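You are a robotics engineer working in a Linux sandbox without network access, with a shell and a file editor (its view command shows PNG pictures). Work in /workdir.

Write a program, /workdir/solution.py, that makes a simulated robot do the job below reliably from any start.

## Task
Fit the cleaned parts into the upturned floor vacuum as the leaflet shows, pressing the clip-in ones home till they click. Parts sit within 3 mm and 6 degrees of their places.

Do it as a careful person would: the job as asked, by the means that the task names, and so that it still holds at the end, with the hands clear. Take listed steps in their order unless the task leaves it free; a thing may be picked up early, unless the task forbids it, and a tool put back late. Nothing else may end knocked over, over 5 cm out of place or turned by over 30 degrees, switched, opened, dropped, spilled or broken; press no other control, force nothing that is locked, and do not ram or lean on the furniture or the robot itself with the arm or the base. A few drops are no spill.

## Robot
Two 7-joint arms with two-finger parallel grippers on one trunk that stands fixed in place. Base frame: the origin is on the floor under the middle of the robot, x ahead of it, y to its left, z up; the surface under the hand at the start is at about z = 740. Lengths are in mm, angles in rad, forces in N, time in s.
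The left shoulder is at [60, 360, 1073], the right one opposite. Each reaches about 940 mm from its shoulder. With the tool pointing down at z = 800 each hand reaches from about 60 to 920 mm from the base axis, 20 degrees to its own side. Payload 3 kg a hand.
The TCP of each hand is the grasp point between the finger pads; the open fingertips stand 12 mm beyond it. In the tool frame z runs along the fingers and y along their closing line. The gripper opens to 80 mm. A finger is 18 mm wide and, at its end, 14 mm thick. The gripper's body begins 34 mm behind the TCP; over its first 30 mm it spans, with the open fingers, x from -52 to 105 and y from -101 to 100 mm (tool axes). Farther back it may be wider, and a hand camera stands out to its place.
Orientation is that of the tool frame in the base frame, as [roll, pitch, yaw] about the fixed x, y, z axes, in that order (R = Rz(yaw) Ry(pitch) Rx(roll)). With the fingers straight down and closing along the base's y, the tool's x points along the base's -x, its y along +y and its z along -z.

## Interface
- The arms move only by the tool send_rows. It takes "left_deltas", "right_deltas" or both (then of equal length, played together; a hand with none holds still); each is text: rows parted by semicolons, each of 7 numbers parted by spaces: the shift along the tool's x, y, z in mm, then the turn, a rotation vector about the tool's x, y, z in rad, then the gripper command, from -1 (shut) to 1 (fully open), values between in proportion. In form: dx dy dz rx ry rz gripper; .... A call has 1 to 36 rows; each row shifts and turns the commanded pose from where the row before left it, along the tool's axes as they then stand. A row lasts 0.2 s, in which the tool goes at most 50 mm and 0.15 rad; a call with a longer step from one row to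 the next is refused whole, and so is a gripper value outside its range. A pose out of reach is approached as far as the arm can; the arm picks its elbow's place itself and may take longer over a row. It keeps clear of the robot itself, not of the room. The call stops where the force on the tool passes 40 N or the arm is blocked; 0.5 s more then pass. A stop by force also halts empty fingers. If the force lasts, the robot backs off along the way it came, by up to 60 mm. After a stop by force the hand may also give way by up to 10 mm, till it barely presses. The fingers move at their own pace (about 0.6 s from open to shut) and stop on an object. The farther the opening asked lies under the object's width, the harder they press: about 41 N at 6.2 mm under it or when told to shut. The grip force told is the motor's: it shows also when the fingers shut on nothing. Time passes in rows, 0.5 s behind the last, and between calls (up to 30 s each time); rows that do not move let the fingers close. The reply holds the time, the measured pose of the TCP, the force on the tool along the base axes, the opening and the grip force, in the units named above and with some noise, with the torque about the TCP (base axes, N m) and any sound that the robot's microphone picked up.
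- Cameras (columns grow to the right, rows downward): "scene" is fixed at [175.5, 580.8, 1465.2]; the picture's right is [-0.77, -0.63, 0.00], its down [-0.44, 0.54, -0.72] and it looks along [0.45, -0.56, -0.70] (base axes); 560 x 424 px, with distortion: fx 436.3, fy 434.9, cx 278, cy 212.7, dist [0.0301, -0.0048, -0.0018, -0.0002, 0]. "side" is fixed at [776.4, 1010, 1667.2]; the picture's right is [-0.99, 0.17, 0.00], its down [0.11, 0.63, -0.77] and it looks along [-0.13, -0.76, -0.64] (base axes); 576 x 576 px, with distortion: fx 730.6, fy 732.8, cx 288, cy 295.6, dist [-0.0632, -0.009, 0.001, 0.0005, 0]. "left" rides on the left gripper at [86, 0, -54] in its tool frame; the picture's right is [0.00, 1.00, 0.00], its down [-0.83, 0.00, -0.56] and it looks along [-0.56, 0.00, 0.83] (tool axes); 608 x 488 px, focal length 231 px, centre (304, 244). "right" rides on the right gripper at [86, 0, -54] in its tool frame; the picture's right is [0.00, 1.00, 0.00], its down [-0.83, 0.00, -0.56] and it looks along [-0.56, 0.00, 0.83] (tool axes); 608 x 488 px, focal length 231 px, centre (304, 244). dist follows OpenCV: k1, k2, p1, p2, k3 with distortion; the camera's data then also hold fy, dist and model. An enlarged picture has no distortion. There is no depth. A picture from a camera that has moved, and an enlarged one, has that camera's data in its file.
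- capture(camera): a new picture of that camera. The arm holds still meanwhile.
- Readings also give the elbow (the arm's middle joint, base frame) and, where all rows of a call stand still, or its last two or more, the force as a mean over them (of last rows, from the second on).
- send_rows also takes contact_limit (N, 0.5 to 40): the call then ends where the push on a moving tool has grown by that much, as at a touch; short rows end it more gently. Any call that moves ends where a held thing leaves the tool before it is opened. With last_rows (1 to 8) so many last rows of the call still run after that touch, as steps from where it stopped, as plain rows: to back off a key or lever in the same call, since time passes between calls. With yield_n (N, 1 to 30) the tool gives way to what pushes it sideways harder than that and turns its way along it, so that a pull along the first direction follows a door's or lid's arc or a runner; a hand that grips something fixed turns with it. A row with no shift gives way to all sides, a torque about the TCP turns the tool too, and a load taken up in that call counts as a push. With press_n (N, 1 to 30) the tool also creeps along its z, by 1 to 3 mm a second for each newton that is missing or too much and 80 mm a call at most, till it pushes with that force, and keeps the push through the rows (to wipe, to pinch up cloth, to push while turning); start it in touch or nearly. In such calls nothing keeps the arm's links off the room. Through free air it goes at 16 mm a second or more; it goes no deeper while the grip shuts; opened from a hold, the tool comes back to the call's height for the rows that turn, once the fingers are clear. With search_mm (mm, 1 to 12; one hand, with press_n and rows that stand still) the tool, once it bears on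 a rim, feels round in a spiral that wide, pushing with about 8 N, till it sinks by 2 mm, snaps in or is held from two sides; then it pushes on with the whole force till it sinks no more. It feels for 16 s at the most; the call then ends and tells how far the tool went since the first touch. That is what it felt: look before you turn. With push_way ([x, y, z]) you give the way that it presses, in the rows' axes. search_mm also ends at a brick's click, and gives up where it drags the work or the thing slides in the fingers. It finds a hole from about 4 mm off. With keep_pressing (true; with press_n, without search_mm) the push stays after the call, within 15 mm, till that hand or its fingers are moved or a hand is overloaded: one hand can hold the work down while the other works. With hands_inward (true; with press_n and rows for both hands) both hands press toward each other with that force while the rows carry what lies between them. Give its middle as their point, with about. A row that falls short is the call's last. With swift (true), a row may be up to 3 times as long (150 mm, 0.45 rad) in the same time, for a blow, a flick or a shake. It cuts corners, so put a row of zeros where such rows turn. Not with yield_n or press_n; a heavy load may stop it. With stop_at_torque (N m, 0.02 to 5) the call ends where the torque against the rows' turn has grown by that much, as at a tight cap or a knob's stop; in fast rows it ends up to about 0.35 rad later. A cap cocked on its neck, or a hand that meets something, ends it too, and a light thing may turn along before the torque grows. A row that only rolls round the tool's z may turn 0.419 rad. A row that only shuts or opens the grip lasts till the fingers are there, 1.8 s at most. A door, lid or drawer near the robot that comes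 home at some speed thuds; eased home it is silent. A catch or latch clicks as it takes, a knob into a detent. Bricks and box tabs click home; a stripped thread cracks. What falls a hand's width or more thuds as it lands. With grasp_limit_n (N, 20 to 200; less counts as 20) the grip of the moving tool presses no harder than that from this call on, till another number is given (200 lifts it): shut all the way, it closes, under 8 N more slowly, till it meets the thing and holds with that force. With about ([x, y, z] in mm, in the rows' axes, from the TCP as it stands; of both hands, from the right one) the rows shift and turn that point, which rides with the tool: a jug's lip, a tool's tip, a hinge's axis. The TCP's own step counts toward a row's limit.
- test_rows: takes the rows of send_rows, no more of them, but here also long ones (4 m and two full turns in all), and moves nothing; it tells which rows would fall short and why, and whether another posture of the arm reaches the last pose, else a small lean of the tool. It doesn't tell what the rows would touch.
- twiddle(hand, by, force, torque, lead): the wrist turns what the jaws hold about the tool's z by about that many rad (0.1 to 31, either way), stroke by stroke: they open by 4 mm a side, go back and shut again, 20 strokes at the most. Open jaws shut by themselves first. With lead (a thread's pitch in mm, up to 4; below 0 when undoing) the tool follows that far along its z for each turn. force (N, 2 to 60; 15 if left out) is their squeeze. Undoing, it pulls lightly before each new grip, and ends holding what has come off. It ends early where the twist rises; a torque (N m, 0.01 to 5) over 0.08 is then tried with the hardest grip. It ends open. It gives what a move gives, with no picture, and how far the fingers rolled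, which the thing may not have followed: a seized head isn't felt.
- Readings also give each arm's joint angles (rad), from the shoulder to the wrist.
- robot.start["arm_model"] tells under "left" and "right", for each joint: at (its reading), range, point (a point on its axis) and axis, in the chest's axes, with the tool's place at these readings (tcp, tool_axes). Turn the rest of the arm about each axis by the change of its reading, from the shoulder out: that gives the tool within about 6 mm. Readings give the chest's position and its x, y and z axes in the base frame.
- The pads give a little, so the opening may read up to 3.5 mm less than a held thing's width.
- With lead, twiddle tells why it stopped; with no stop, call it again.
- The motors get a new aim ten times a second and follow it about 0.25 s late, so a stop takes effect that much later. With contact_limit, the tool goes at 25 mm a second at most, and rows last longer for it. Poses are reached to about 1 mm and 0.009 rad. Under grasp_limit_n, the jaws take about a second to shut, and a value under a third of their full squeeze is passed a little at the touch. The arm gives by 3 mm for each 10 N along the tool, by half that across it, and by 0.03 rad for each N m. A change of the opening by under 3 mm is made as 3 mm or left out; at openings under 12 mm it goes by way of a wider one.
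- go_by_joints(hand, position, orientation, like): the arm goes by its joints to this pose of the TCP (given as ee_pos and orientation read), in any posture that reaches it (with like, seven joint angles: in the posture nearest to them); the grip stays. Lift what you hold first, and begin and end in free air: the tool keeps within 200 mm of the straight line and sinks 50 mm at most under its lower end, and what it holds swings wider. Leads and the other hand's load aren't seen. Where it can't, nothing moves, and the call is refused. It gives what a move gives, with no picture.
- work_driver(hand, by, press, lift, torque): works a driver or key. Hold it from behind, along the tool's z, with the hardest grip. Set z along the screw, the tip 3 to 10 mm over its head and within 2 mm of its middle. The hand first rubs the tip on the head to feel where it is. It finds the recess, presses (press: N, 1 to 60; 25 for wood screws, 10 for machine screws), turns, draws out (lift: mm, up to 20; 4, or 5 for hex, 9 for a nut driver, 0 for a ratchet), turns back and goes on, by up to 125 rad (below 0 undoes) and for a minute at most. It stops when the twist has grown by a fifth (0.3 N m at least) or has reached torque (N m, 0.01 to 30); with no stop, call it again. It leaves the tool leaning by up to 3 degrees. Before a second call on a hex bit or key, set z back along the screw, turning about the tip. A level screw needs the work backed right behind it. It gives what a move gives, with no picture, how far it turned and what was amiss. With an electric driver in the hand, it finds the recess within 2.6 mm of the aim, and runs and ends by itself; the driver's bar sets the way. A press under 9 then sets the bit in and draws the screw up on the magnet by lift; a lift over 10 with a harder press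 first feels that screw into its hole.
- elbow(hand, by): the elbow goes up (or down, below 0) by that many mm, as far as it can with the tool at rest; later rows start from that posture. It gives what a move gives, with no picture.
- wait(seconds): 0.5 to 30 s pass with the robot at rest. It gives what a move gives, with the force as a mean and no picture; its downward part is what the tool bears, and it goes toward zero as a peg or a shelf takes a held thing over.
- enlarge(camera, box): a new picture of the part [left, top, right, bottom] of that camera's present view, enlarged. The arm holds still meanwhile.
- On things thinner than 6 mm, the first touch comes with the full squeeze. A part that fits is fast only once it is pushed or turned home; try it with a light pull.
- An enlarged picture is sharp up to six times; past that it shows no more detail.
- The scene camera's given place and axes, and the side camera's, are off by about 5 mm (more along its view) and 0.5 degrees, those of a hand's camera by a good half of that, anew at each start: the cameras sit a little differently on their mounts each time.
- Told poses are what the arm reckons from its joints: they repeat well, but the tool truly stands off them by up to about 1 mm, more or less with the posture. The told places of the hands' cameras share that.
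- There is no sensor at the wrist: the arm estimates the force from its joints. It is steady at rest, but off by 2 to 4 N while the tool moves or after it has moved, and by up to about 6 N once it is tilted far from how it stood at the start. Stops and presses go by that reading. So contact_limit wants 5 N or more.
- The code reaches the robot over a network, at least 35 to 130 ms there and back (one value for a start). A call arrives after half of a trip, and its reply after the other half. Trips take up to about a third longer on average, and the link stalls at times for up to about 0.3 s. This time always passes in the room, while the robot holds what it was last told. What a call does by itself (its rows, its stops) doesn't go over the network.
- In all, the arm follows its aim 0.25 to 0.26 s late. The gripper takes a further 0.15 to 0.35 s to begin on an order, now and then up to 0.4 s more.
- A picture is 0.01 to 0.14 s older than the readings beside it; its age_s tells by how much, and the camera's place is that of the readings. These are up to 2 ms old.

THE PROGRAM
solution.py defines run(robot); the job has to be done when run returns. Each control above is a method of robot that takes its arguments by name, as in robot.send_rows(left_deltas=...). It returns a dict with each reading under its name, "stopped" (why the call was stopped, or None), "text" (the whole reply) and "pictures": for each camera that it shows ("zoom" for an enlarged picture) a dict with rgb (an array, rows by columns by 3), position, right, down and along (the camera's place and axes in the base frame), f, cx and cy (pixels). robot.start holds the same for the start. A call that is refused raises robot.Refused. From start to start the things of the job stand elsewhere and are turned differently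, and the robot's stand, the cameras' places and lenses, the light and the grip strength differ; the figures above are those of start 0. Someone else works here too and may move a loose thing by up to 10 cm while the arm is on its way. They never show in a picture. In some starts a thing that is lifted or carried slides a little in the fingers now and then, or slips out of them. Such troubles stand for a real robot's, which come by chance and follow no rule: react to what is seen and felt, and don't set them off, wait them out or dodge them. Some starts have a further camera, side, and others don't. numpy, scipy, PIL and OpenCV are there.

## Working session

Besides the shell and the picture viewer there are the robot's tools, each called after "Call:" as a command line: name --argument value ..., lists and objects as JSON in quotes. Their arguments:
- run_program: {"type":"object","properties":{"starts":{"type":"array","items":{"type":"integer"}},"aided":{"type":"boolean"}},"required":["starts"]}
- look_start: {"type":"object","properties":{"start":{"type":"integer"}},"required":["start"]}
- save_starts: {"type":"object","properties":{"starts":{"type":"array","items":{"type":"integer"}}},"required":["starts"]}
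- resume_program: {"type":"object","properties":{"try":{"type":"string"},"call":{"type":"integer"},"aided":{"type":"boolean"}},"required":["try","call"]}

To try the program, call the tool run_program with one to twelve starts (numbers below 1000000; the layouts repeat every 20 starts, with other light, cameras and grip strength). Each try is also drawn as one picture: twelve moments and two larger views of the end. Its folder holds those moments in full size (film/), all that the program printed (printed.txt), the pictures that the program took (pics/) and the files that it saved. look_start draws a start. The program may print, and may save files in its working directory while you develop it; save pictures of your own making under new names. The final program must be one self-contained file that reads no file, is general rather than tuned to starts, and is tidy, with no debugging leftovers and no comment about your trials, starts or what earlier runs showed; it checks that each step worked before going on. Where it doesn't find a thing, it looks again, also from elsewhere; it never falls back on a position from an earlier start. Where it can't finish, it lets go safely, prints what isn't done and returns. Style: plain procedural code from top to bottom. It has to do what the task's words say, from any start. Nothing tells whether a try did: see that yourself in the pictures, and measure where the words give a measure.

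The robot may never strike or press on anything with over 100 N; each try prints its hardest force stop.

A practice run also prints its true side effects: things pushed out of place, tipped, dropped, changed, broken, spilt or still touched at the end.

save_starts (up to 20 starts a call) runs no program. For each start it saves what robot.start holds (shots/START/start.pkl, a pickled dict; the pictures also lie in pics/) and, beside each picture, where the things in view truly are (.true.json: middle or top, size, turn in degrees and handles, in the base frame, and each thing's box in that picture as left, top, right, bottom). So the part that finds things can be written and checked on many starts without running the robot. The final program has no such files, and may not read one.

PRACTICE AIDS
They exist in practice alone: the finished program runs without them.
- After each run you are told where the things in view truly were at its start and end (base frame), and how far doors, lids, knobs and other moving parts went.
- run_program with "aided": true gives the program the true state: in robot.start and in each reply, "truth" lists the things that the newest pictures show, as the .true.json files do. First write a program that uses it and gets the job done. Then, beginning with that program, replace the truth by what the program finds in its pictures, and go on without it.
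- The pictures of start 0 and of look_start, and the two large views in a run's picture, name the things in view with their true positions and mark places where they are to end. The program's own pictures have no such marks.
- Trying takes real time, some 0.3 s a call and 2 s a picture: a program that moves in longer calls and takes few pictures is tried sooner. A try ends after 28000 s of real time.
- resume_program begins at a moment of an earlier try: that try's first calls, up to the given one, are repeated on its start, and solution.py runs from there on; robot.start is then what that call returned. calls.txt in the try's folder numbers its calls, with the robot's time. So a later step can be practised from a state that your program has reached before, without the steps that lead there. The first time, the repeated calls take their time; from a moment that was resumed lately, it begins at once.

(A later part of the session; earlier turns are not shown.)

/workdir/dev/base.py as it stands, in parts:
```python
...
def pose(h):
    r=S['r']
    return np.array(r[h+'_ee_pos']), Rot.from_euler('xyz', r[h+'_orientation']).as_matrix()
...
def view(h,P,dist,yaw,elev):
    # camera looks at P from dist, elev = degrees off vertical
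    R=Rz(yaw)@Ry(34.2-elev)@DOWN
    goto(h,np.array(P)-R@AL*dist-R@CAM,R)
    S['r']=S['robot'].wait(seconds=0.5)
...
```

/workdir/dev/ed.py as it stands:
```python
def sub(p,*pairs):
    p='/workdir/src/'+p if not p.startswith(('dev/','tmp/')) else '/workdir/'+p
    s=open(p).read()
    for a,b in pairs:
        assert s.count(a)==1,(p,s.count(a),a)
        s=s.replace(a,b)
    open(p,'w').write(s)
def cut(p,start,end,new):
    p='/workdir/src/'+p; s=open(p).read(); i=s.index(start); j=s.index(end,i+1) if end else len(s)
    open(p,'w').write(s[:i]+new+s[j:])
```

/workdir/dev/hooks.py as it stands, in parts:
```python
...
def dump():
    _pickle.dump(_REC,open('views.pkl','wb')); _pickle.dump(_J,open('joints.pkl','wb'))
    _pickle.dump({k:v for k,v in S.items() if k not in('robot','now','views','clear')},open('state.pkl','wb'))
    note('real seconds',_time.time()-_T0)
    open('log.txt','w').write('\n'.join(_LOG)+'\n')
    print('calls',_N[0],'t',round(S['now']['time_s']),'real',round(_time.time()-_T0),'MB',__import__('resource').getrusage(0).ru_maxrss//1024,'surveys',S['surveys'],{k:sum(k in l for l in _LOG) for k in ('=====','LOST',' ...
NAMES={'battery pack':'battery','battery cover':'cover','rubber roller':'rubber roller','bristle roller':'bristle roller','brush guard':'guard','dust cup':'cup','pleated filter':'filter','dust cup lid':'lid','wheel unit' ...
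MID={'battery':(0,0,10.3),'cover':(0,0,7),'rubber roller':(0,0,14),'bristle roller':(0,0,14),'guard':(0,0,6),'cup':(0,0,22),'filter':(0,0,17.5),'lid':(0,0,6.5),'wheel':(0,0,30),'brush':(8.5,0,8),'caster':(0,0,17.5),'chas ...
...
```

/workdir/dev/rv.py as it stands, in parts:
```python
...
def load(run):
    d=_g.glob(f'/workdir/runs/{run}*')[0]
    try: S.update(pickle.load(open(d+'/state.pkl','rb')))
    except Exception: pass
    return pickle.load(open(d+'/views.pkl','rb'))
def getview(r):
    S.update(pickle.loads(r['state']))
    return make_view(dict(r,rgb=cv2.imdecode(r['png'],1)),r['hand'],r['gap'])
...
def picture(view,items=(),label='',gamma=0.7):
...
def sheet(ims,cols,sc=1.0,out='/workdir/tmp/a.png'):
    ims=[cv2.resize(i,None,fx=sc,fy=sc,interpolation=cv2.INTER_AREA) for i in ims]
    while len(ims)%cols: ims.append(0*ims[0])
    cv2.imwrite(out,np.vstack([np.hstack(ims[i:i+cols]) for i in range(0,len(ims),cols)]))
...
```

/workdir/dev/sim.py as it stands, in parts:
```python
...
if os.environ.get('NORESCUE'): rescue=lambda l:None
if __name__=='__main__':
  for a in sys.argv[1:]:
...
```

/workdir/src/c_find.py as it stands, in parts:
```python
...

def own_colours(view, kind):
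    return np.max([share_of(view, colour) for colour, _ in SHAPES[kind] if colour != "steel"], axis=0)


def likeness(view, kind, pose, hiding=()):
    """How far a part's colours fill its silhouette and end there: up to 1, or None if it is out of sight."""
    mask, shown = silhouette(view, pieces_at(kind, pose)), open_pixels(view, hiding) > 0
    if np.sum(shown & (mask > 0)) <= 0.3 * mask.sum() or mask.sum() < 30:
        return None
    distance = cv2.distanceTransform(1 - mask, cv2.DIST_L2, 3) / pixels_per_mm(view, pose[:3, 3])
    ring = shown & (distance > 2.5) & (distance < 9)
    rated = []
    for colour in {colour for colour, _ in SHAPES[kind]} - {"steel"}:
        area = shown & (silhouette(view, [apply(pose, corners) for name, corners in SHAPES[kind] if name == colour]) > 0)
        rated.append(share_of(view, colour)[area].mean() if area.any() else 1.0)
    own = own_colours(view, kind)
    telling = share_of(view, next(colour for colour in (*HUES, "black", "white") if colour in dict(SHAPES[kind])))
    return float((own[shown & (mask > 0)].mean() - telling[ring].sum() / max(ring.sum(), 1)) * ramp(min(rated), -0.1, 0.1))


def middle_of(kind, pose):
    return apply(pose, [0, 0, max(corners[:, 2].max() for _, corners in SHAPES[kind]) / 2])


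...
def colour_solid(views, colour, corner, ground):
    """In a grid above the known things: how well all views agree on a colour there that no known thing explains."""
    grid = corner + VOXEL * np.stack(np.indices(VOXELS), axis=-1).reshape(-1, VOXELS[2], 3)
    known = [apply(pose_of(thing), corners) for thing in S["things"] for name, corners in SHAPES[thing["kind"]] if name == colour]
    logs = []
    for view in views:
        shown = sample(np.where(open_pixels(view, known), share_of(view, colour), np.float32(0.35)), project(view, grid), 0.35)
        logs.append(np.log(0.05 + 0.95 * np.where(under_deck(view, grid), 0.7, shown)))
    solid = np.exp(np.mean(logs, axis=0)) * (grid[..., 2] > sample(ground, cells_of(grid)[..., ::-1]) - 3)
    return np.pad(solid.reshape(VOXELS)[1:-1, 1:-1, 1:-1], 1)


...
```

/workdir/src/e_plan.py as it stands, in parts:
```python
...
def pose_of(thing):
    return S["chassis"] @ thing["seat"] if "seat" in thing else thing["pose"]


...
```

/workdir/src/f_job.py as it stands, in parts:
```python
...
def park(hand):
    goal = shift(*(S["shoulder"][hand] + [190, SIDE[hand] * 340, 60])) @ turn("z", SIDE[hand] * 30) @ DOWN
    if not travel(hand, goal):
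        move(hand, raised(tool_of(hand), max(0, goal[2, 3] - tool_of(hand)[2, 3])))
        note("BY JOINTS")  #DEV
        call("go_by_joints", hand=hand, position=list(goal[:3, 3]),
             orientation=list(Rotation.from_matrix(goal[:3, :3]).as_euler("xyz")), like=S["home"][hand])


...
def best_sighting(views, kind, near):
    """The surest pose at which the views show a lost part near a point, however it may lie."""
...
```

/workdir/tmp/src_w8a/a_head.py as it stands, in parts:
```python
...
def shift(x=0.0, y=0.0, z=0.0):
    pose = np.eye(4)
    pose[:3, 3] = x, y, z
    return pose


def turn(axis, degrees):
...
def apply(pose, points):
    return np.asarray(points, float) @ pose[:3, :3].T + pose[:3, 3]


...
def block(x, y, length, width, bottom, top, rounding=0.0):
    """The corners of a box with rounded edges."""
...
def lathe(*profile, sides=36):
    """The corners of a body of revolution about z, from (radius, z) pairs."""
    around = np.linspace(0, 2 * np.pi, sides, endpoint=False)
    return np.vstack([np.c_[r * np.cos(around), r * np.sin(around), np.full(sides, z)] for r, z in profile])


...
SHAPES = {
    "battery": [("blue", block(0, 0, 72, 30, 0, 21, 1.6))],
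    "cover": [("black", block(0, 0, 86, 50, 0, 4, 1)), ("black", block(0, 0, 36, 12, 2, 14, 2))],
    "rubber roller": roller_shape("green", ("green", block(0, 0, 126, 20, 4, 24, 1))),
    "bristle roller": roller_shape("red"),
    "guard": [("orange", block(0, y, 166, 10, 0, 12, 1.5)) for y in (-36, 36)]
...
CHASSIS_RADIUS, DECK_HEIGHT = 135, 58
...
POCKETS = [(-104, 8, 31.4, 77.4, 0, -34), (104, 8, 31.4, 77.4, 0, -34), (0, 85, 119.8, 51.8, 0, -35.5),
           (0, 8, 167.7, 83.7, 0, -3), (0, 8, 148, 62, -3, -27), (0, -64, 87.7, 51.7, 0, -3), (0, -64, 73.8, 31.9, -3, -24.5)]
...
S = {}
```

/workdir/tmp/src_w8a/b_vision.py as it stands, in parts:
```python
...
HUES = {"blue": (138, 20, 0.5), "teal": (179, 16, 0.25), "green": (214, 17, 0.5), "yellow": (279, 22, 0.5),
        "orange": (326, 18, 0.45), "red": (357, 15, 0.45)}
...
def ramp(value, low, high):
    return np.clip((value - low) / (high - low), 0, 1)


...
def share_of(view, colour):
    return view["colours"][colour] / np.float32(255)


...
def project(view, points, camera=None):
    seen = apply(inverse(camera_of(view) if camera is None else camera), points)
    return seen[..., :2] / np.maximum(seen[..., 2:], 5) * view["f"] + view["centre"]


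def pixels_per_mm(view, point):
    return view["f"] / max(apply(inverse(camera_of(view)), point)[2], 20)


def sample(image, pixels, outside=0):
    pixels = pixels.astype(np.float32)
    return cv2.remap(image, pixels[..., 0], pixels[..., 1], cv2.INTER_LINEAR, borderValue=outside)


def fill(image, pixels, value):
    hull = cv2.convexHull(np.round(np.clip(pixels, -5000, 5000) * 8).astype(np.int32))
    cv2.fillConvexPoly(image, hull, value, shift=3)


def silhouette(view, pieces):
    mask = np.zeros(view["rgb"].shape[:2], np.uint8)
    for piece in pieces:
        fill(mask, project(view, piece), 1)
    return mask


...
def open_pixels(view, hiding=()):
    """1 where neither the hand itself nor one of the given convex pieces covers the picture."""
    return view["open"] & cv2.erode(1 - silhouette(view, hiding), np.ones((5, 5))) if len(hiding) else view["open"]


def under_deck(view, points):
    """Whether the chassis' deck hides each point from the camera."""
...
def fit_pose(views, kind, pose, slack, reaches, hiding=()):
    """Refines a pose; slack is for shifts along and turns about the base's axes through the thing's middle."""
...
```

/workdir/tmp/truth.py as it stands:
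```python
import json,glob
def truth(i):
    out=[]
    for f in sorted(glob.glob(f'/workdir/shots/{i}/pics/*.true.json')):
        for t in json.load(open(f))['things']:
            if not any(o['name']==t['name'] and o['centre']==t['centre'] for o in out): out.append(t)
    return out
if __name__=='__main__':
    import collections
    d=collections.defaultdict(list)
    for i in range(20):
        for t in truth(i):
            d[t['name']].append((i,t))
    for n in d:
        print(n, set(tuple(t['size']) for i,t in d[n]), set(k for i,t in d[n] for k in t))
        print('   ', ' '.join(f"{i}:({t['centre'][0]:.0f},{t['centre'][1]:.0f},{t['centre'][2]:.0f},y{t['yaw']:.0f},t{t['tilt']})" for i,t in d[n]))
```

```bash
cd /workdir; cat > dev/dd.sh <<'E'
# short story of the drops in a run
grep -E "DROPPED|\] again|STEP [0-9]+ .* False|=====|NOT HOME|pick failed|\] down|\] pressed" runs/$1/log.txt | awk '/DROPPED/{f=1} f' | sed -E 's/ t[0-9]+\]//; s/^\[//; s/True/T/g; s/False/F/g; s/, / /g; s/===== ([a-z]+) (l|r)[a-z]+ \[[^]]*\] \[[^]]*\]/= \1 \2/; s/ at \[[0-9.,-]+\]$//; s/ \[\(([0-9.]+ .)\).*\)\] at/ \1/; s/pressed [a-z]+ \[[^,]*,[^,]*,([^]]*)\].*/p\1/; s/down [a-z]+ short ([0-9.]+) \[[^,]*,[^,]*,([^]]*)\].*/d\2\/\1/' | awk '{ if ($2 ~ /^[pd][-0-9]/ || $2=="=") {n=$1; $1=""; printf " |%s", ($2=="="? n $0 : $0)} else printf "\n%s", $0}' | cut -c1-${2:-190}; echo
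E
for r in 180 189 184 187; do echo "== $r"; sh dev/dd.sh 034_start$r; done
```

```text
== 180

513 DROPPED wheel
530 again wheel 4 0.08 T [660 86 787] tilt 159 TRUE [655 78 817] tilt 36
600 again wheel 4 0.08 T [661 87 787] tilt 158 TRUE [655 78 817] tilt 36 |602 = wheel l F 22.83 |622 = wheel l F 12.83
659 again wheel 4 0.82 F [599 341 756] tilt 90 TRUE [599 340 755] tilt 90 |661 = wheel l F 25.5
692 again wheel 4 0.89 F [596 348 756] tilt 90 TRUE [596 346 755] tilt 90 |694 = wheel l F 25.94 |715 = wheel l F 12.6 |743 = wheel l T 2.2
761 DROPPED wheel
782 again wheel 4 0.69 F [640 -185 756] tilt 90 TRUE [641 -186 755] tilt 90 |784 = wheel r F 13.63 |813 = wheel r T 2.8
847 again wheel 4 0.87 F [506 269 756] tilt 90 TRUE [507 267 755] tilt 90 |851 = wheel r F 14.1 |883 = wheel l T 2.7 | d6.0/6.31 | p1.4 | p1.4 | p0.5 |970 = wheel l F 13.07 |999 = wheel l T 
1017 DROPPED wheel
1034 again wheel 4 0.33 T [655 228 771] tilt 136 TRUE [655 227 769] tilt 136 |1036 = wheel l F 47.68 TIP
1075 again wheel 4 0.62 F [561 252 771] tilt 0 TRUE [561 251 770] tilt 0 |1077 = wheel l T 2.03
1097 DROPPED wheel
1114 again wheel 4 0.63 F [635 171 756] tilt 90 TRUE [636 170 755] tilt 90 |1116 = wheel l F 12.57 |1144 = wheel l T 2.2 | d4.8/5.17 | p2.1 | p2.1 | p0.9 |1177 = caster l F 13.46 |1199 = cas
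1220 DROPPED caster
1237 again caster 4 0.05 T [532 -21 805] tilt 1 TRUE [486 139 752] tilt 90 |1284 = caster l T 6.86
1305 DROPPED caster
1322 again caster 4 0.19 T [529 18 791] tilt 45 TRUE [606 -55 813] tilt 126
1322 STEP 10 caster F |1370 = brush r T 0.9
1389 DROPPED brush
1407 again brush 4 0.29 T [581 44 808] tilt 0 TRUE [574 46 806] tilt 0 |1409 = brush r T 0.02 | d2.1/0.0 | p0.3 | p0.3 |1442 = brush r T 4.0
1460 DROPPED brush
1477 again brush 4 0.45 T [609 -124 808] tilt 1 TRUE [610 -134 806] tilt 0
1559 again caster 4 0.24 T [714 114 774] tilt 33 TRUE [606 -55 813] tilt 126
1574 again brush 4 0.43 T [609 -124 808] tilt 1 TRUE [610 -134 806] tilt 0
1574 STEP 12 brush F

== 189

448 DROPPED wheel
465 again wheel 4 0.37 T [502 191 769] tilt 178 |508 = wheel l F 27.62 |528 = wheel l F 13.69 |554 = wheel l T 2.2
572 DROPPED wheel
589 again wheel 4 0.83 F [538 342 755] tilt 90 TRUE [540 342 755] tilt 90 |594 = wheel r F 20.9 |625 = wheel l T 2.97 | d5.5/5.79 | p1.6 | p1.6 | p0.3 |660 = wheel l F 26.87 |666 = wheel l F
731 DROPPED wheel
748 again wheel 4 0.75 F [517 -121 755] tilt 90 TRUE [519 -121 755] tilt 90 |750 = wheel l F 25.68 |770 = wheel l F 13.2 |796 = wheel l T 1.71
814 DROPPED wheel
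831 again wheel 4 0.75 F [619 284 755] tilt 90 TRUE [621 284 755] tilt 90 |833 = wheel l F 25.78 |855 = wheel l F 13.07 |881 = wheel l T 2.21 | d6.2/6.42 | p1.4 | p1.4 | p0.1 |917 = caster l
941 again caster 4 0.04 T [510 -48 759] tilt 55 TRUE [773 -333 752] tilt 90 |983 = caster r F 24.61 |1003 = caster r T 1.25
1027 DROPPED caster
1044 again caster 4 0.81 F [561 -102 752] tilt 90 TRUE [562 -102 752] tilt 90 |1049 = caster l F 25.23 |1073 = caster r T 5.75
1097 again caster 4 0.77 F [557 -166 752] tilt 90 TRUE [559 -166 752] tilt 90 |1099 = caster r T 6.31
1123 DROPPED caster
1140 again caster 4 0.7 F [474 -71 752] tilt 90 TRUE [475 -72 752] tilt 90 |1145 = caster l T 3.6
1168 DROPPED caster
1187 again caster 4 0.05 T [385 85 810] tilt 1 TRUE [403 118 810] tilt 61
1187 STEP 10 caster F
1267 again caster 4 0.05 T [243 100 744] tilt 78 TRUE [403 118 810] tilt 61 |1272 = brush r T 0.5
1290 DROPPED brush
1312 again brush 4 0.34 T [439 142 806] tilt 1 TRUE [433 145 806] tilt 0 |1317 = brush r T 0.53 | d1.9/0.0 | p1.1 | p1.1 |1353 = brush r T 1.32
1371 DROPPED brush
1385 again brush 4 0.54 T [295 54 747] tilt 180 TRUE [304 52 748] tilt 180 |1390 = brush l F 83.53 TIP
1441 again brush 4 0.8 F [329 -145 748] tilt 0 TRUE [332 -153 748] tilt 0 |1448 = brush l T 1.32 | d2.1/0.0 | p0.6 | p0.6

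== 184

424 DROPPED wheel
441 again wheel 4 0.85 F [482 188 755] tilt 90 TRUE [484 188 755] tilt 90 |443 = wheel r F 22.58 |467 = wheel l F 13.08 |496 = wheel r T 1.71
514 DROPPED wheel
531 again wheel 4 0.07 F [506 83 771] tilt 0 TRUE [496 68 828] tilt 0
591 again wheel 4 0.04 T [495 40 798] tilt 15 TRUE [496 68 828] tilt 0 |595 = wheel l F 26.31 |616 = wheel l F 12.7 |643 = wheel l T 2.34 | d69.4/5.51 | d60.9/5.62 | d60.3/5.75 | d60.1/5.86 
912 again wheel 4 0.08 T [498 42 792] tilt 168 TRUE [497 34 812] tilt 61
912 STEP 9 wheel F
977 again wheel 4 0.09 T [495 47 795] tilt 168 TRUE [497 34 812] tilt 61 |981 = caster r T 6.3
1003 DROPPED caster
1025 again caster 4 0.05 T [378 -58 809] tilt 0 TRUE [458 -163 810] tilt 90
1025 STEP 10 caster F
1138 again wheel 4 0.06 T [502 44 789] tilt 159 TRUE [497 34 812] tilt 61
1155 again caster 4 0.04 T [375 -58 810] tilt 1 TRUE [458 -163 810] tilt 90 |1157 = brush r T 0.6
1175 DROPPED brush
1192 again brush 4 0.41 T [459 -52 816] tilt 0 TRUE [454 -46 815] tilt 0 |1197 = brush l T 0.55 | d1.1/0.0 | p0.7 | p0.7 |1235 = brush r T 1.57
1253 DROPPED brush
1270 again brush 4 0.75 F [626 -200 748] tilt 0 TRUE [634 -203 748] tilt 0 |1272 = brush r T 2.64 | d0.8/0.0 | p0.6 | p0.6

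== 187

520 DROPPED wheel
537 again wheel 4 0.21 T [580 -43 828] tilt 1 TRUE [580 -42 828] tilt 0 |539 = wheel r T 1.35
557 DROPPED wheel
574 again wheel 4 0.05 T [571 -76 783] tilt 159 TRUE [560 -71 822] tilt 54
652 again wheel 4 0.04 T [570 -74 788] tilt 155 TRUE [560 -71 822] tilt 54 |656 = wheel l F 24.16 |676 = wheel l F 12.72 |703 = wheel l T 1.22 | d65.8/6.03 | d62.4/6.0 | d63.0/6.0 | d60.3/6.
864 again wheel 4 0.13 T [571 -82 791] tilt 156 TRUE [563 -81 812] tilt 64
864 STEP 9 wheel F
930 again wheel 4 0.41 T [563 -82 813] tilt 64 TRUE [563 -81 812] tilt 64 |932 = caster r T 3.42
955 DROPPED caster
972 again caster 4 0.2 T [562 -20 812] tilt 98 TRUE [562 -20 810] tilt 90
972 STEP 10 caster F
1072 again wheel 4 0.39 T [563 -82 813] tilt 64 TRUE [563 -81 812] tilt 64
1087 again caster 4 0.15 T [548 -26 798] tilt 35 TRUE [562 -20 810] tilt 90 |1089 = brush r T 0.0
1107 DROPPED brush
1124 again brush 4 0.42 F [614 14 748] tilt 0 TRUE [606 18 748] tilt 180 |1126 = brush r T 0.0 | d3.6/0.0 | p1.1 | p1.1 |1159 = brush r T 4.0
1177 DROPPED brush
1191 again brush 4 0.28 T [456 33 807] tilt 170 TRUE [447 34 807] tilt 171 |1196 = brush l F 85.01 TIP
1210 pick failed 0.0
1227 again brush 4 0.29 T [457 49 806] tilt 180 TRUE [449 54 806] tilt 180 |1229 = brush l F 73.7 TIP
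1271 again brush 4 0.71 F [527 213 748] tilt 0 TRUE [523 207 748] tilt 0 |1273 = brush l T 1.0 | d0.6/0.0 | p0.8 | p0.8
```

```bash
cd /workdir && cat > tmp/b1.py <<'E'
exec(open('/workdir/dev/rv.py').read())
ims=[]
for run,c in (('180',530),('180',1322),('189',1187),('184',531),('184',1025),('187',574)):
    R=load('034_start'+run); i=max(k for k,r in enumerate(R) if r['call']<=c)
    r=R[i-3]; ims.append(picture(getview(r),label=f"{run} {r['call']}"))
sheet(ims,3,0.85)
E
OMP_NUM_THREADS=1 python3 tmp/b1.py
```

```text
(no output)
```

View /workdir/tmp/a.png

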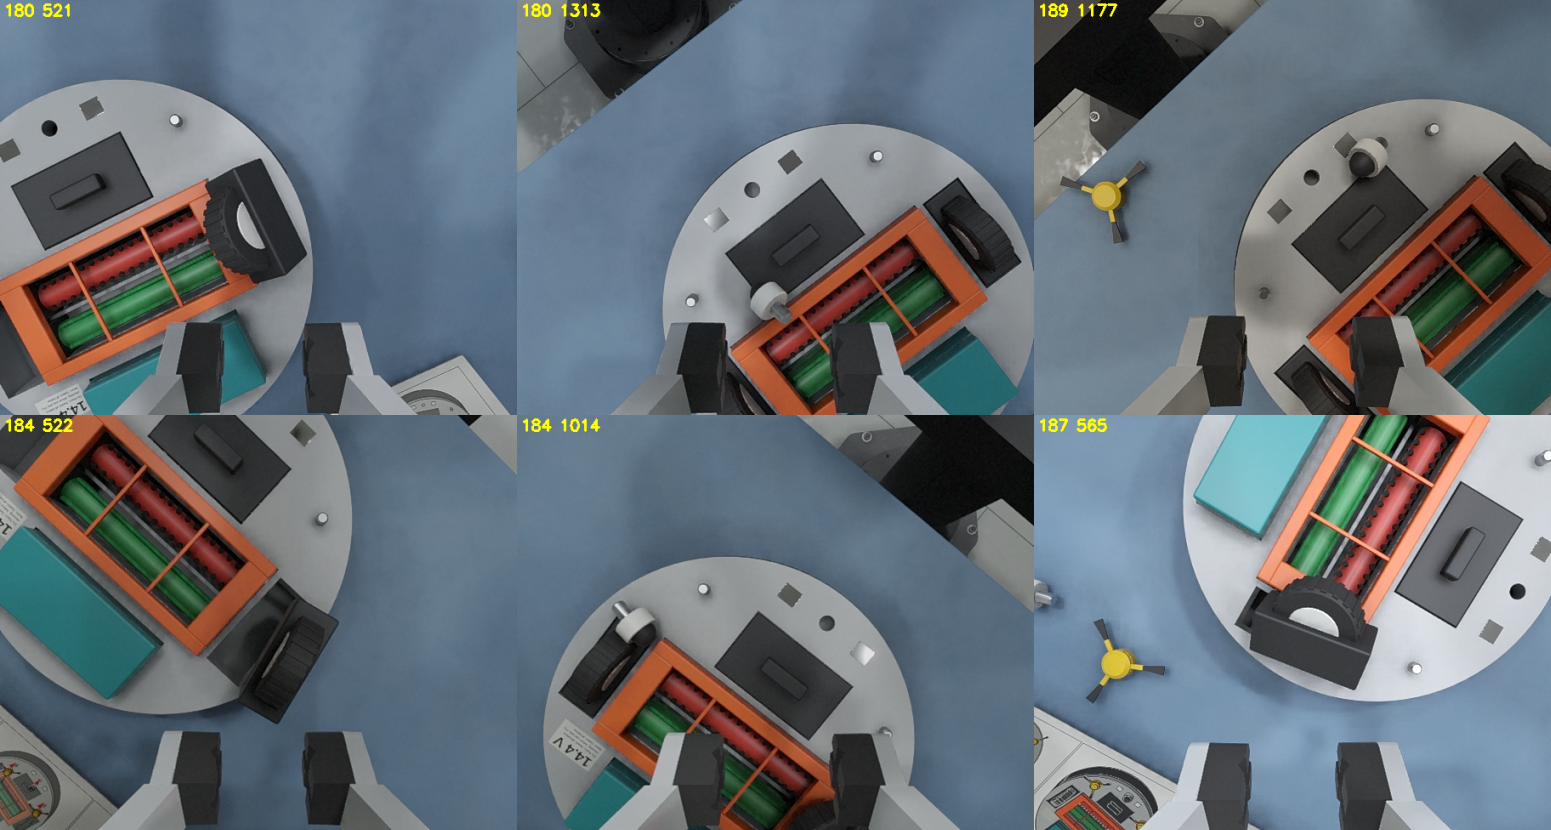

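```bash
cd /workdir && cat > dev/mkbench.py <<'E'
# collects the find_again events of aided runs into tmp/bench/*.pkl
exec(open('/workdir/dev/rv.py').read())
import re,os,ast
os.makedirs('/workdir/tmp/bench',exist_ok=True)
for d in sorted(sum((_g.glob('/workdir/runs/'+p) for p in sys.argv[1:]),[])):
    name=os.path.basename(d); R=load(name); L=open(d+'/log.txt').read().splitlines(); seen=[]
    base={k:S[k] for k in ('mat','clutter','front','back','shoulder','lens')}
    near=None
    for l in L:
        m=re.match(r'\[(\d+) t\d+\] (near|LOST) ([a-z ]+) (\[.*\])',l)
        if m: near=np.array(ast.literal_eval(m[4]))
        m=re.match(r'\[(\d+) t\d+\] again ([a-z ]+) (\d) ',l)
        if not m: continue
        c,kind,n=int(m[1]),m[2],int(m[3]); rs=[r for r in R if r['call']<=c][-n:]
        st=pickle.loads(rs[-1]['state']); S.update(st)
        T={tuple(u['centre']):u for r in rs for u in (r['truth'] or []) if NAMES.get(u['name'])==kind}.values()
        tw=[middle_of(kind,pose_of(t)) for t in st['things'] if t['kind']==kind]
        T=[u for u in T if all(np.linalg.norm(np.array(u['centre'])-w)>16 for w in tw)]
        u=min(T,key=lambda u:np.linalg.norm(np.array(u['centre'][:2])-near[:2]),default=None)
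        if u and np.linalg.norm(np.array(u['centre'][:2])-near[:2])>175: u=None
        key=(kind,tuple(np.round(u['centre'])) if u else None,len(st['things']))
        if key in seen: continue
        seen.append(key)
        tag='none' if not u else 'deck' if u['centre'][2]>780 else 'table'
        pickle.dump(dict(kind=kind,rs=rs,near=near,truth=u,base=base),open(f"/workdir/tmp/bench/{tag}_{kind.replace(' ','')}_{name[:3]}_{name[9:]}_{c}.pkl",'wb'))
E
OMP_NUM_THREADS=1 python3 dev/mkbench.py '034_*'; ls tmp/bench | cut -d_ -f1,2 | sort | uniq -c
cat > dev/bench.py <<'E'
# bench.py pattern...   runs best_sighting on saved cases
exec(open('/workdir/dev/rv.py').read())
import os,time,multiprocessing as mp
note=lambda *a:None
def case(f):
    C=pickle.load(open(f,'rb')); S.update(C['base']); C['views']=[getview(r) for r in C['rs']]; return C
def right(C,pose):
    u=C['truth']
    if not u: return False
    mid=apply(pose,MID[C['kind']]) if C['kind']!='brush' else middle_of('brush',pose)
    tilt=np.degrees(np.arccos(np.clip(pose[2,2],-1,1)))
    return np.linalg.norm(mid-u['centre'])<(13 if C['kind']=='brush' else 6) and (abs(tilt-u['tilt'])<12 or 'roller' in C['kind'])
def one(f):
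    C=case(f); t=time.time(); best_sighting(C['views'],C['kind'],C['near'])
    good=max([t['sure'] for t in S['found'] if right(C,t['pose'])],default=-1); bad=max([t['sure'] for t in S['found'] if not right(C,t['pose'])],default=0)
    return os.path.basename(f)[:-4],C['truth'] and C['truth']['tilt'],good,bad,time.time()-t
if __name__=='__main__' and 'CASEONLY' not in globals():
    F=sorted(sum((_g.glob(f'/workdir/tmp/bench/{p}*.pkl') for p in sys.argv[1:]),[])); ok=0; out=[]; last=None
    with mp.Pool(2) as P:
        for n,tilt,good,bad,t in P.imap(one,F):
            fine=(good>max(bad,0.2)) if tilt is not None else bad<0.2; ok+=fine
            a=n.split('_')
            if a[:2]!=last: last=a[:2]; print('\n'+'_'.join(last)+':',end=' ')
            print(f"{a[3]}_{a[4]}({tilt}) {good:.2f}/{bad:.2f}{'' if fine else ' X'};".replace('-1.00','-').replace('0.','.'),end=' ',flush=True)
    print('\nok',ok,'of',len(F),'last t',round(t))
E
OMP_NUM_THREADS=1 timeout 570 python3 dev/bench.py deck_wheel deck_caster none
```

```text
     10 deck_brush
     10 deck_caster
     19 deck_wheel
      3 none_caster
      2 none_wheel
     10 table_brush
      4 table_caster
      1 table_cover
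      1 table_rubberroller
     18 table_wheel

deck_caster: 180_1322(126) -/.15 X; 180_1559(126) -/.16 X; 181_1024(61) -/.18 X; 181_1143(61) -/.14 X; 181_1507(90) -/.17 X; 184_1025(90) -/.05 X; 185_1383(73) -/.09 X; 185_1667(72) -/.07 X; 187_972(90) .33/.13; 189_1187(61) -/.05 X; 
deck_wheel: 180_530(36) -/.06 X; 181_1111(90) -/.33 X; 181_1475(90) -/.34 X; 181_1490(90) -/.05 X; 181_526(88) .44/.20; 181_560(90) -/.31 X; 181_781(12) -/.21 X; 181_862(12) -/.19 X; 181_898(90) -/.34 X; 181_974(90) -/.27 X; 183_477(21) -/.35 X; 184_1138(61) -/.07 X; 184_531(0) -/.07 X; 184_912(61) -/.06 X; 185_937(44) .26/.02; 187_1072(64) .39/.12; 187_537(0) -/.11 X; 187_574(54) -/.07 X; 187_864(64) -/.12 X; 
none_caster: 183_1075(None) -/.04; 185_1301(None) -/.15; 189_941(None) -/.03; 
none_wheel: 185_656(None) -/.62 X; 189_465(None) -/.37 X; 
ok 7 of 34 last t 5
```

```bash
cd /workdir && cat > tmp/b2.py <<'E'
CASEONLY=1
exec(open('/workdir/dev/bench.py').read())
ims=[]
for n in sys.argv[1:]:
    C=case(_g.glob(f'/workdir/tmp/bench/*{n}.pkl')[0]); u=C['truth']; c=np.array(u['centre']) if u else C['near']
    a=[];b=[]
    for v in C['views']:
        p=project(v,c); h=int(pixels_per_mm(v,c)*(45 if C['kind']=='caster' else 75)) if u else 150
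        cut=lambda im:cv2.resize(cv2.getRectSubPix(im,(2*h,2*h),(float(p[0]),float(p[1]))),(180,180),interpolation=cv2.INTER_LINEAR)
        a.append(cut(picture(v))); b.append(cut(np.dstack([v['colours']['black'],v['colours']['white'],v['colours']['white']])))
    im=np.hstack(a+b); cv2.putText(im,n,(4,14),0,0.5,(0,255,255),1); ims.append(im)
sheet(ims,1)
E
OMP_NUM_THREADS=1 python3 tmp/b2.py 180_1322 181_1024 184_1025 185_1383 189_1187 181_781 185_656
```

```text
(no output)
```

View /workdir/tmp/a.png

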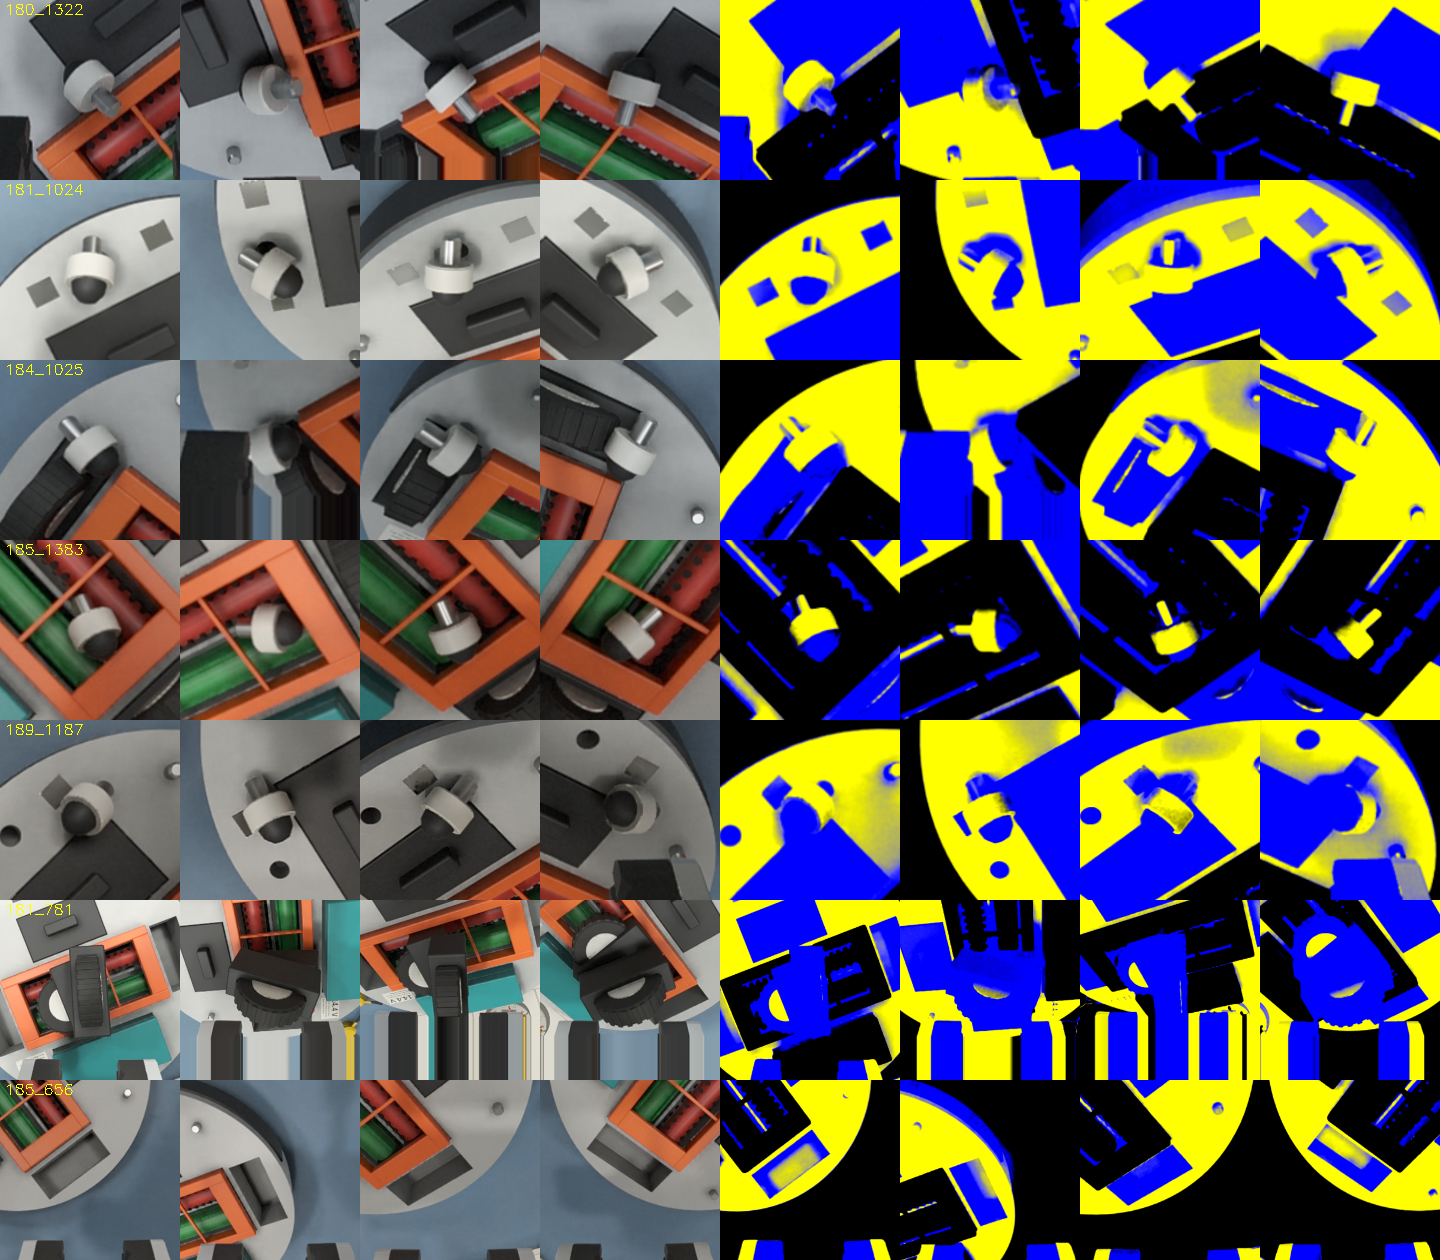

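```bash
cd /workdir && cat > tmp/b3.py <<'E'
CASEONLY=1
exec(open('/workdir/dev/bench.py').read())
ims=[]
for n in sys.argv[1:]:
    C=case(_g.glob(f'/workdir/tmp/bench/*{n}.pkl')[0]); u=C['truth']; c=np.array(u['centre']) if u else C['near']
    a=[];b=[]
    for v in C['views']:
        p=project(v,c); h=int(pixels_per_mm(v,c)*(70 if C['kind']=='caster' else 75)) if u else 150
        cut=lambda im:cv2.resize(cv2.getRectSubPix(im,(2*h,2*h),(float(p[0]),float(p[1]))),(180,180),interpolation=cv2.INTER_LINEAR)
        deck=silhouette(v,[apply(S['chassis'],lathe((CHASSIS_RADIUS,0)))])>0
        w=cv2.GaussianBlur(v['chroma'][...,0]-v['chroma'][...,1],(0,0),1); m=np.median(w[deck&(share_of(v,'white')>0.5)])
        a.append(cut(picture(v))); b.append(cut(np.dstack([np.uint8(255*ramp(w-m,-0.1,0.1)*share_of(v,'steel'))]*3)))
    im=np.hstack(a+b); cv2.putText(im,n,(4,14),0,0.5,(0,255,255),1); ims.append(im)
sheet(ims,1,0.9)
E
OMP_NUM_THREADS=1 python3 tmp/b3.py 180_1322 181_1024 184_1025 189_1187 187_972
```

```text
(no output)
```

View /workdir/tmp/a.png

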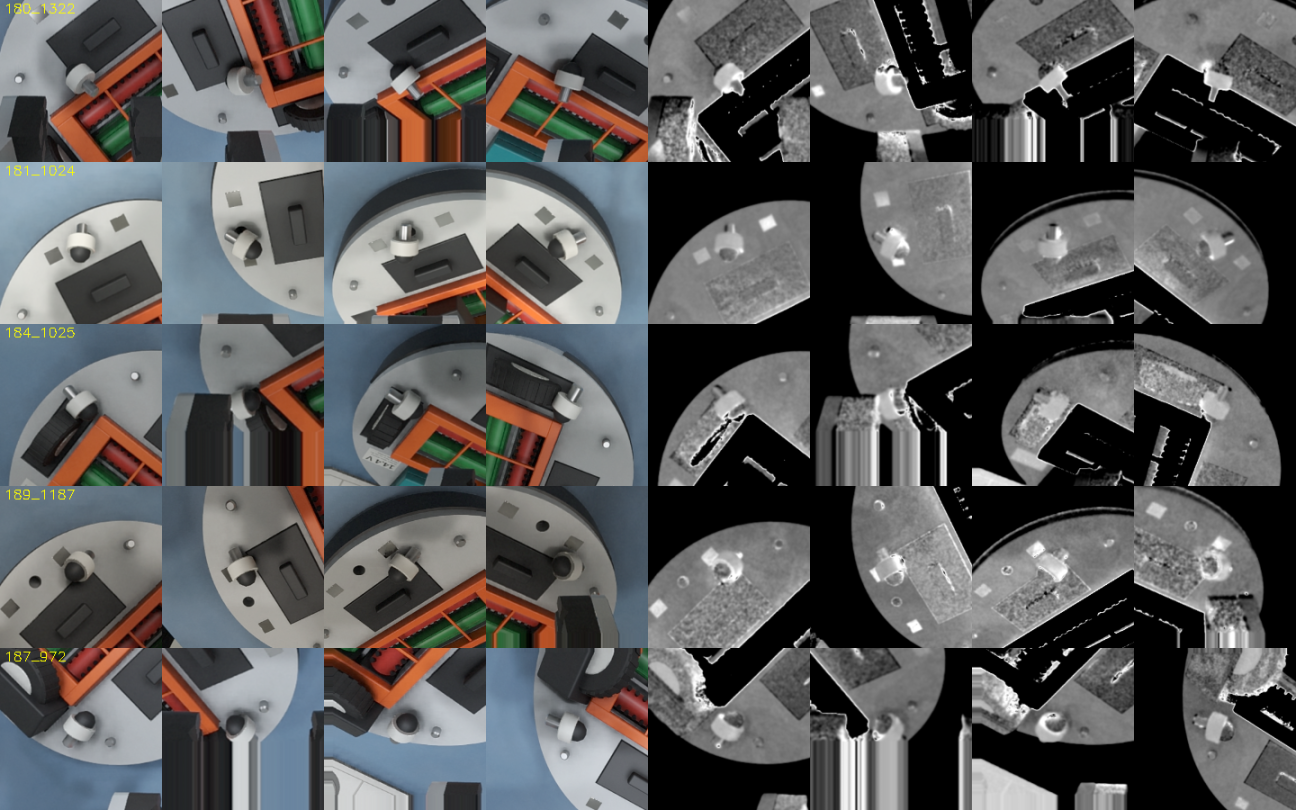

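```bash
cd /workdir && rm tmp/bench/deck_wheel_034_181_{781,862,898,974,1111,1475,1490}.pkl tmp/bench/deck_caster_034_181_1507.pkl; cat > tmp/e1.py <<'E'
exec(open('/workdir/dev/ed.py').read())
sub('c_find.py',
('''def own_colours(view, kind):''','''def explained(view, colour):
    """How far the chassis and the parts seated in it account for a colour at each pixel."""
    plain, mask = colour in ("black", "white"), np.zeros(view["light"].shape, np.float32)
    layers = [(plain, lathe((CHASSIS_RADIUS, -DECK_HEIGHT), (CHASSIS_RADIUS, 0))), (colour == "white", lathe((CHASSIS_RADIUS, 0)))]
    layers += [(plain, block(x, y, length, width, 0, 0)) for x, y, length, width, _, _ in POCKETS]
    seated = [(name == colour, apply(thing["seat"], corners).clip([-np.inf, -np.inf, 0]))
              for thing in S["things"] if "seat" in thing for name, corners in SHAPES[thing["kind"]]]
    for shows, corners in layers + sorted(seated, key=lambda layer: layer[1][:, 2].max()):
        fill(mask, project(view, apply(S["chassis"], corners)), float(shows))
    deck = mask * share_of(view, "white") * view["open"] > 0.5
    mask = cv2.dilate(mask, np.ones((5, 5)))
    if colour == "white" and deck.any():
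        # The white parts are a little warmer than the deck.
        warmth = cv2.GaussianBlur(view["chroma"][..., 0] - view["chroma"][..., 1], (0, 0), 1)
        mask *= ramp(warmth - np.median(warmth[deck]), 0.045, 0.015)
    return mask


def unexplained(view, colour, doubt):
    """The share of a colour, cut down to `doubt` where the chassis accounts for it."""
    if colour not in view.setdefault("explained", {}):
        view["explained"][colour] = np.uint8(255 * explained(view, colour))
    return share_of(view, colour) * (1 - view["explained"][colour] * np.float32((1 - doubt) / 255))


def own_colours(view, kind):'''),
('''    own = own_colours(view, kind)
    telling = share_of(view, next(colour for colour in (*HUES, "black", "white") if colour in dict(SHAPES[kind])))
''','''    colours = [colour for colour in (*HUES, "black", "white") if colour in dict(SHAPES[kind])]
    own = np.max([unexplained(view, colour, 0.35) for colour in colours], axis=0)
    telling = unexplained(view, colours[0], 0)
'''),
('''    known = [apply(pose_of(thing), corners) for thing in S["things"] for name, corners in SHAPES[thing["kind"]] if name == colour]
''','''    known = [apply(thing["pose"], corners) for thing in S["things"] if "seat" not in thing
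             for name, corners in SHAPES[thing["kind"]] if name == colour]
'''),
('''        shown = sample(np.where(open_pixels(view, known), share_of(view, colour), np.float32(0.35)), project(view, grid), 0.35)
        logs.append(np.log(0.05 + 0.95 * np.where(under_deck(view, grid), 0.7, shown)))''',
'''        shown = np.where(open_pixels(view, known), unexplained(view, colour, 0.35), np.float32(0.35))
        logs.append(np.log(0.05 + 0.95 * np.where(under_deck(view, grid), 0.35, sample(shown, project(view, grid), 0.35))))'''))
E
python3 tmp/e1.py; OMP_NUM_THREADS=1 timeout 570 python3 dev/bench.py deck_wheel deck_caster none
```

```text
deck_caster: 180_1322(126) -/.02 X; 180_1559(126) -/.11 X; 181_1024(61) -/.15 X; 181_1143(61) -/.22 X; 184_1025(90) -/.04 X; 185_1383(73) -/.02 X; 185_1667(72) -/.04 X; 187_972(90) .24/.30 X; 189_1187(61) -/.04 X; 
deck_wheel: 180_530(36) -/.11 X; 181_526(88) .39/.07; 181_560(90) .36/.12; 183_477(21) .06/.18 X; 184_1138(61) -/.03 X; 184_531(0) .14/.08 X; 184_912(61) -/.04 X; 185_937(44) -/.02 X; 187_1072(64) -/.11 X; 187_537(0) .23/.08; 187_574(54) -/.13 X; 187_864(64) -/.10 X; 
none_caster: 183_1075(None) -/.07; 185_1301(None) -/.00; 189_941(None) -/.25 X; 
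none_wheel: 185_656(None) -/.12; 189_465(None) -/.11; 
ok 7 of 26 last t 6
```

```bash
cd /workdir && cat > dev/mkref.py <<'E'
CASEONLY=1
exec(open('/workdir/dev/bench.py').read())
def ref(f):
    C=case(f); u=C['truth']; k=C['kind']; V=C['views']
    spins={'caster':[0],'wheel':range(0,180,15),'brush':range(0,120,15)}.get(k,range(0,360,15))
    P=[shift(*u['centre'])@turn('z',h)@turn('y',u['tilt'])@turn('z',s)@shift(*-np.array(MID[k],float)) for h in range(0,360,15) for s in spins]
    def sc(p):
        t=0
        for v in V:
            for c in {c for c,_ in SHAPES[k]}-{'steel'}:
                m=silhouette(v,[apply(p,x) for n,x in SHAPES[k] if n==c])>0
                t+=unexplained(v,c,0.5)[m].mean() if m.any() else 0
        return -t
    P=sorted(P,key=sc)[:10]
    fits=[fit_pose(V,k,fit_pose(V,k,p,[2,2,2,8,8,8],(5,3))[0],[2,2,2,3,3,3],(3,2,1.2)) for p in P]
    p,s,w=max(fits,key=lambda f:f[1]*right(C,f[0]))
    D=pickle.load(open(f,'rb')); D['ref']=p; pickle.dump(D,open(f,'wb'))
    return os.path.basename(f)[:-4],right(C,p),round(s,2),round(w,2),[round(likeness(v,k,p) or 0,2) for v in V]
F=sorted(sum((_g.glob(f'/workdir/tmp/bench/{p}*.pkl') for p in sys.argv[1:]),[]))
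with mp.Pool(2) as P:
    for r in P.imap(ref,F): print(*r)
E
OMP_NUM_THREADS=1 timeout 570 python3 dev/mkref.py deck_wheel deck_caster
```

```text
deck_caster_034_180_1322 True 0.81 0.59 [0.63, 0.61, 0.72, 0.47]
deck_caster_034_180_1559 True 0.77 0.53 [0.61, 0.61, 0.62, 0.46]
deck_caster_034_181_1024 True 0.83 0.63 [0.8, 0.7, 0.66, 0.67]
deck_caster_034_181_1143 True 0.82 0.61 [0.8, 0.7, 0.67, 0.67]
deck_caster_034_184_1025 True 0.77 0.58 [0.67, 0.49, 0.65, 0.7]
deck_caster_034_185_1383 True 0.81 0.68 [0.61, 0.6, 0.5, 0.47]
deck_caster_034_185_1667 True 0.68 0.59 [0.55, 0.59, 0.52, 0.48]
deck_caster_034_187_972 True 0.75 0.58 [0.67, 0.59, 0.62, 0.57]
deck_caster_034_189_1187 True 0.84 0.67 [0.66, 0.76, 0.59, 0.3]
deck_wheel_034_180_530 True 0.8 0.54 [0.5, 0.49, 0.56, 0.45]
deck_wheel_034_181_526 True 0.72 0.56 [0.73, 0.67, 0.73, 0.74]
deck_wheel_034_181_560 True 0.72 0.43 [0.72, 0.71, 0.75, 0.66]
deck_wheel_034_183_477 True 0.71 0.57 [0.51, 0.48, 0.66, 0.47]
deck_wheel_034_184_1138 True 0.71 0.28 [0.44, 0.31, 0.35, 0.6]
deck_wheel_034_184_531 True 0.63 0.15 [0.42, 0.64, 0.51, 0.51]
deck_wheel_034_184_912 True 0.7 0.27 [0.44, 0.33, 0.35, 0.6]
deck_wheel_034_185_937 True 0.63 0.26 [0.45, 0.55, 0.5, 0.27]
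deck_wheel_034_187_1072 True 0.74 0.47 [0.48, 0.59, 0.44, 0.37]
deck_wheel_034_187_537 True 0.68 0.26 [0.72, 0.8, 0.8, 0.28]
deck_wheel_034_187_574 True 0.79 0.45 [0.63, 0.62, 0.64, 0.59]
deck_wheel_034_187_864 True 0.7 0.34 [0.46, 0.62, 0.51, 0.48]
```

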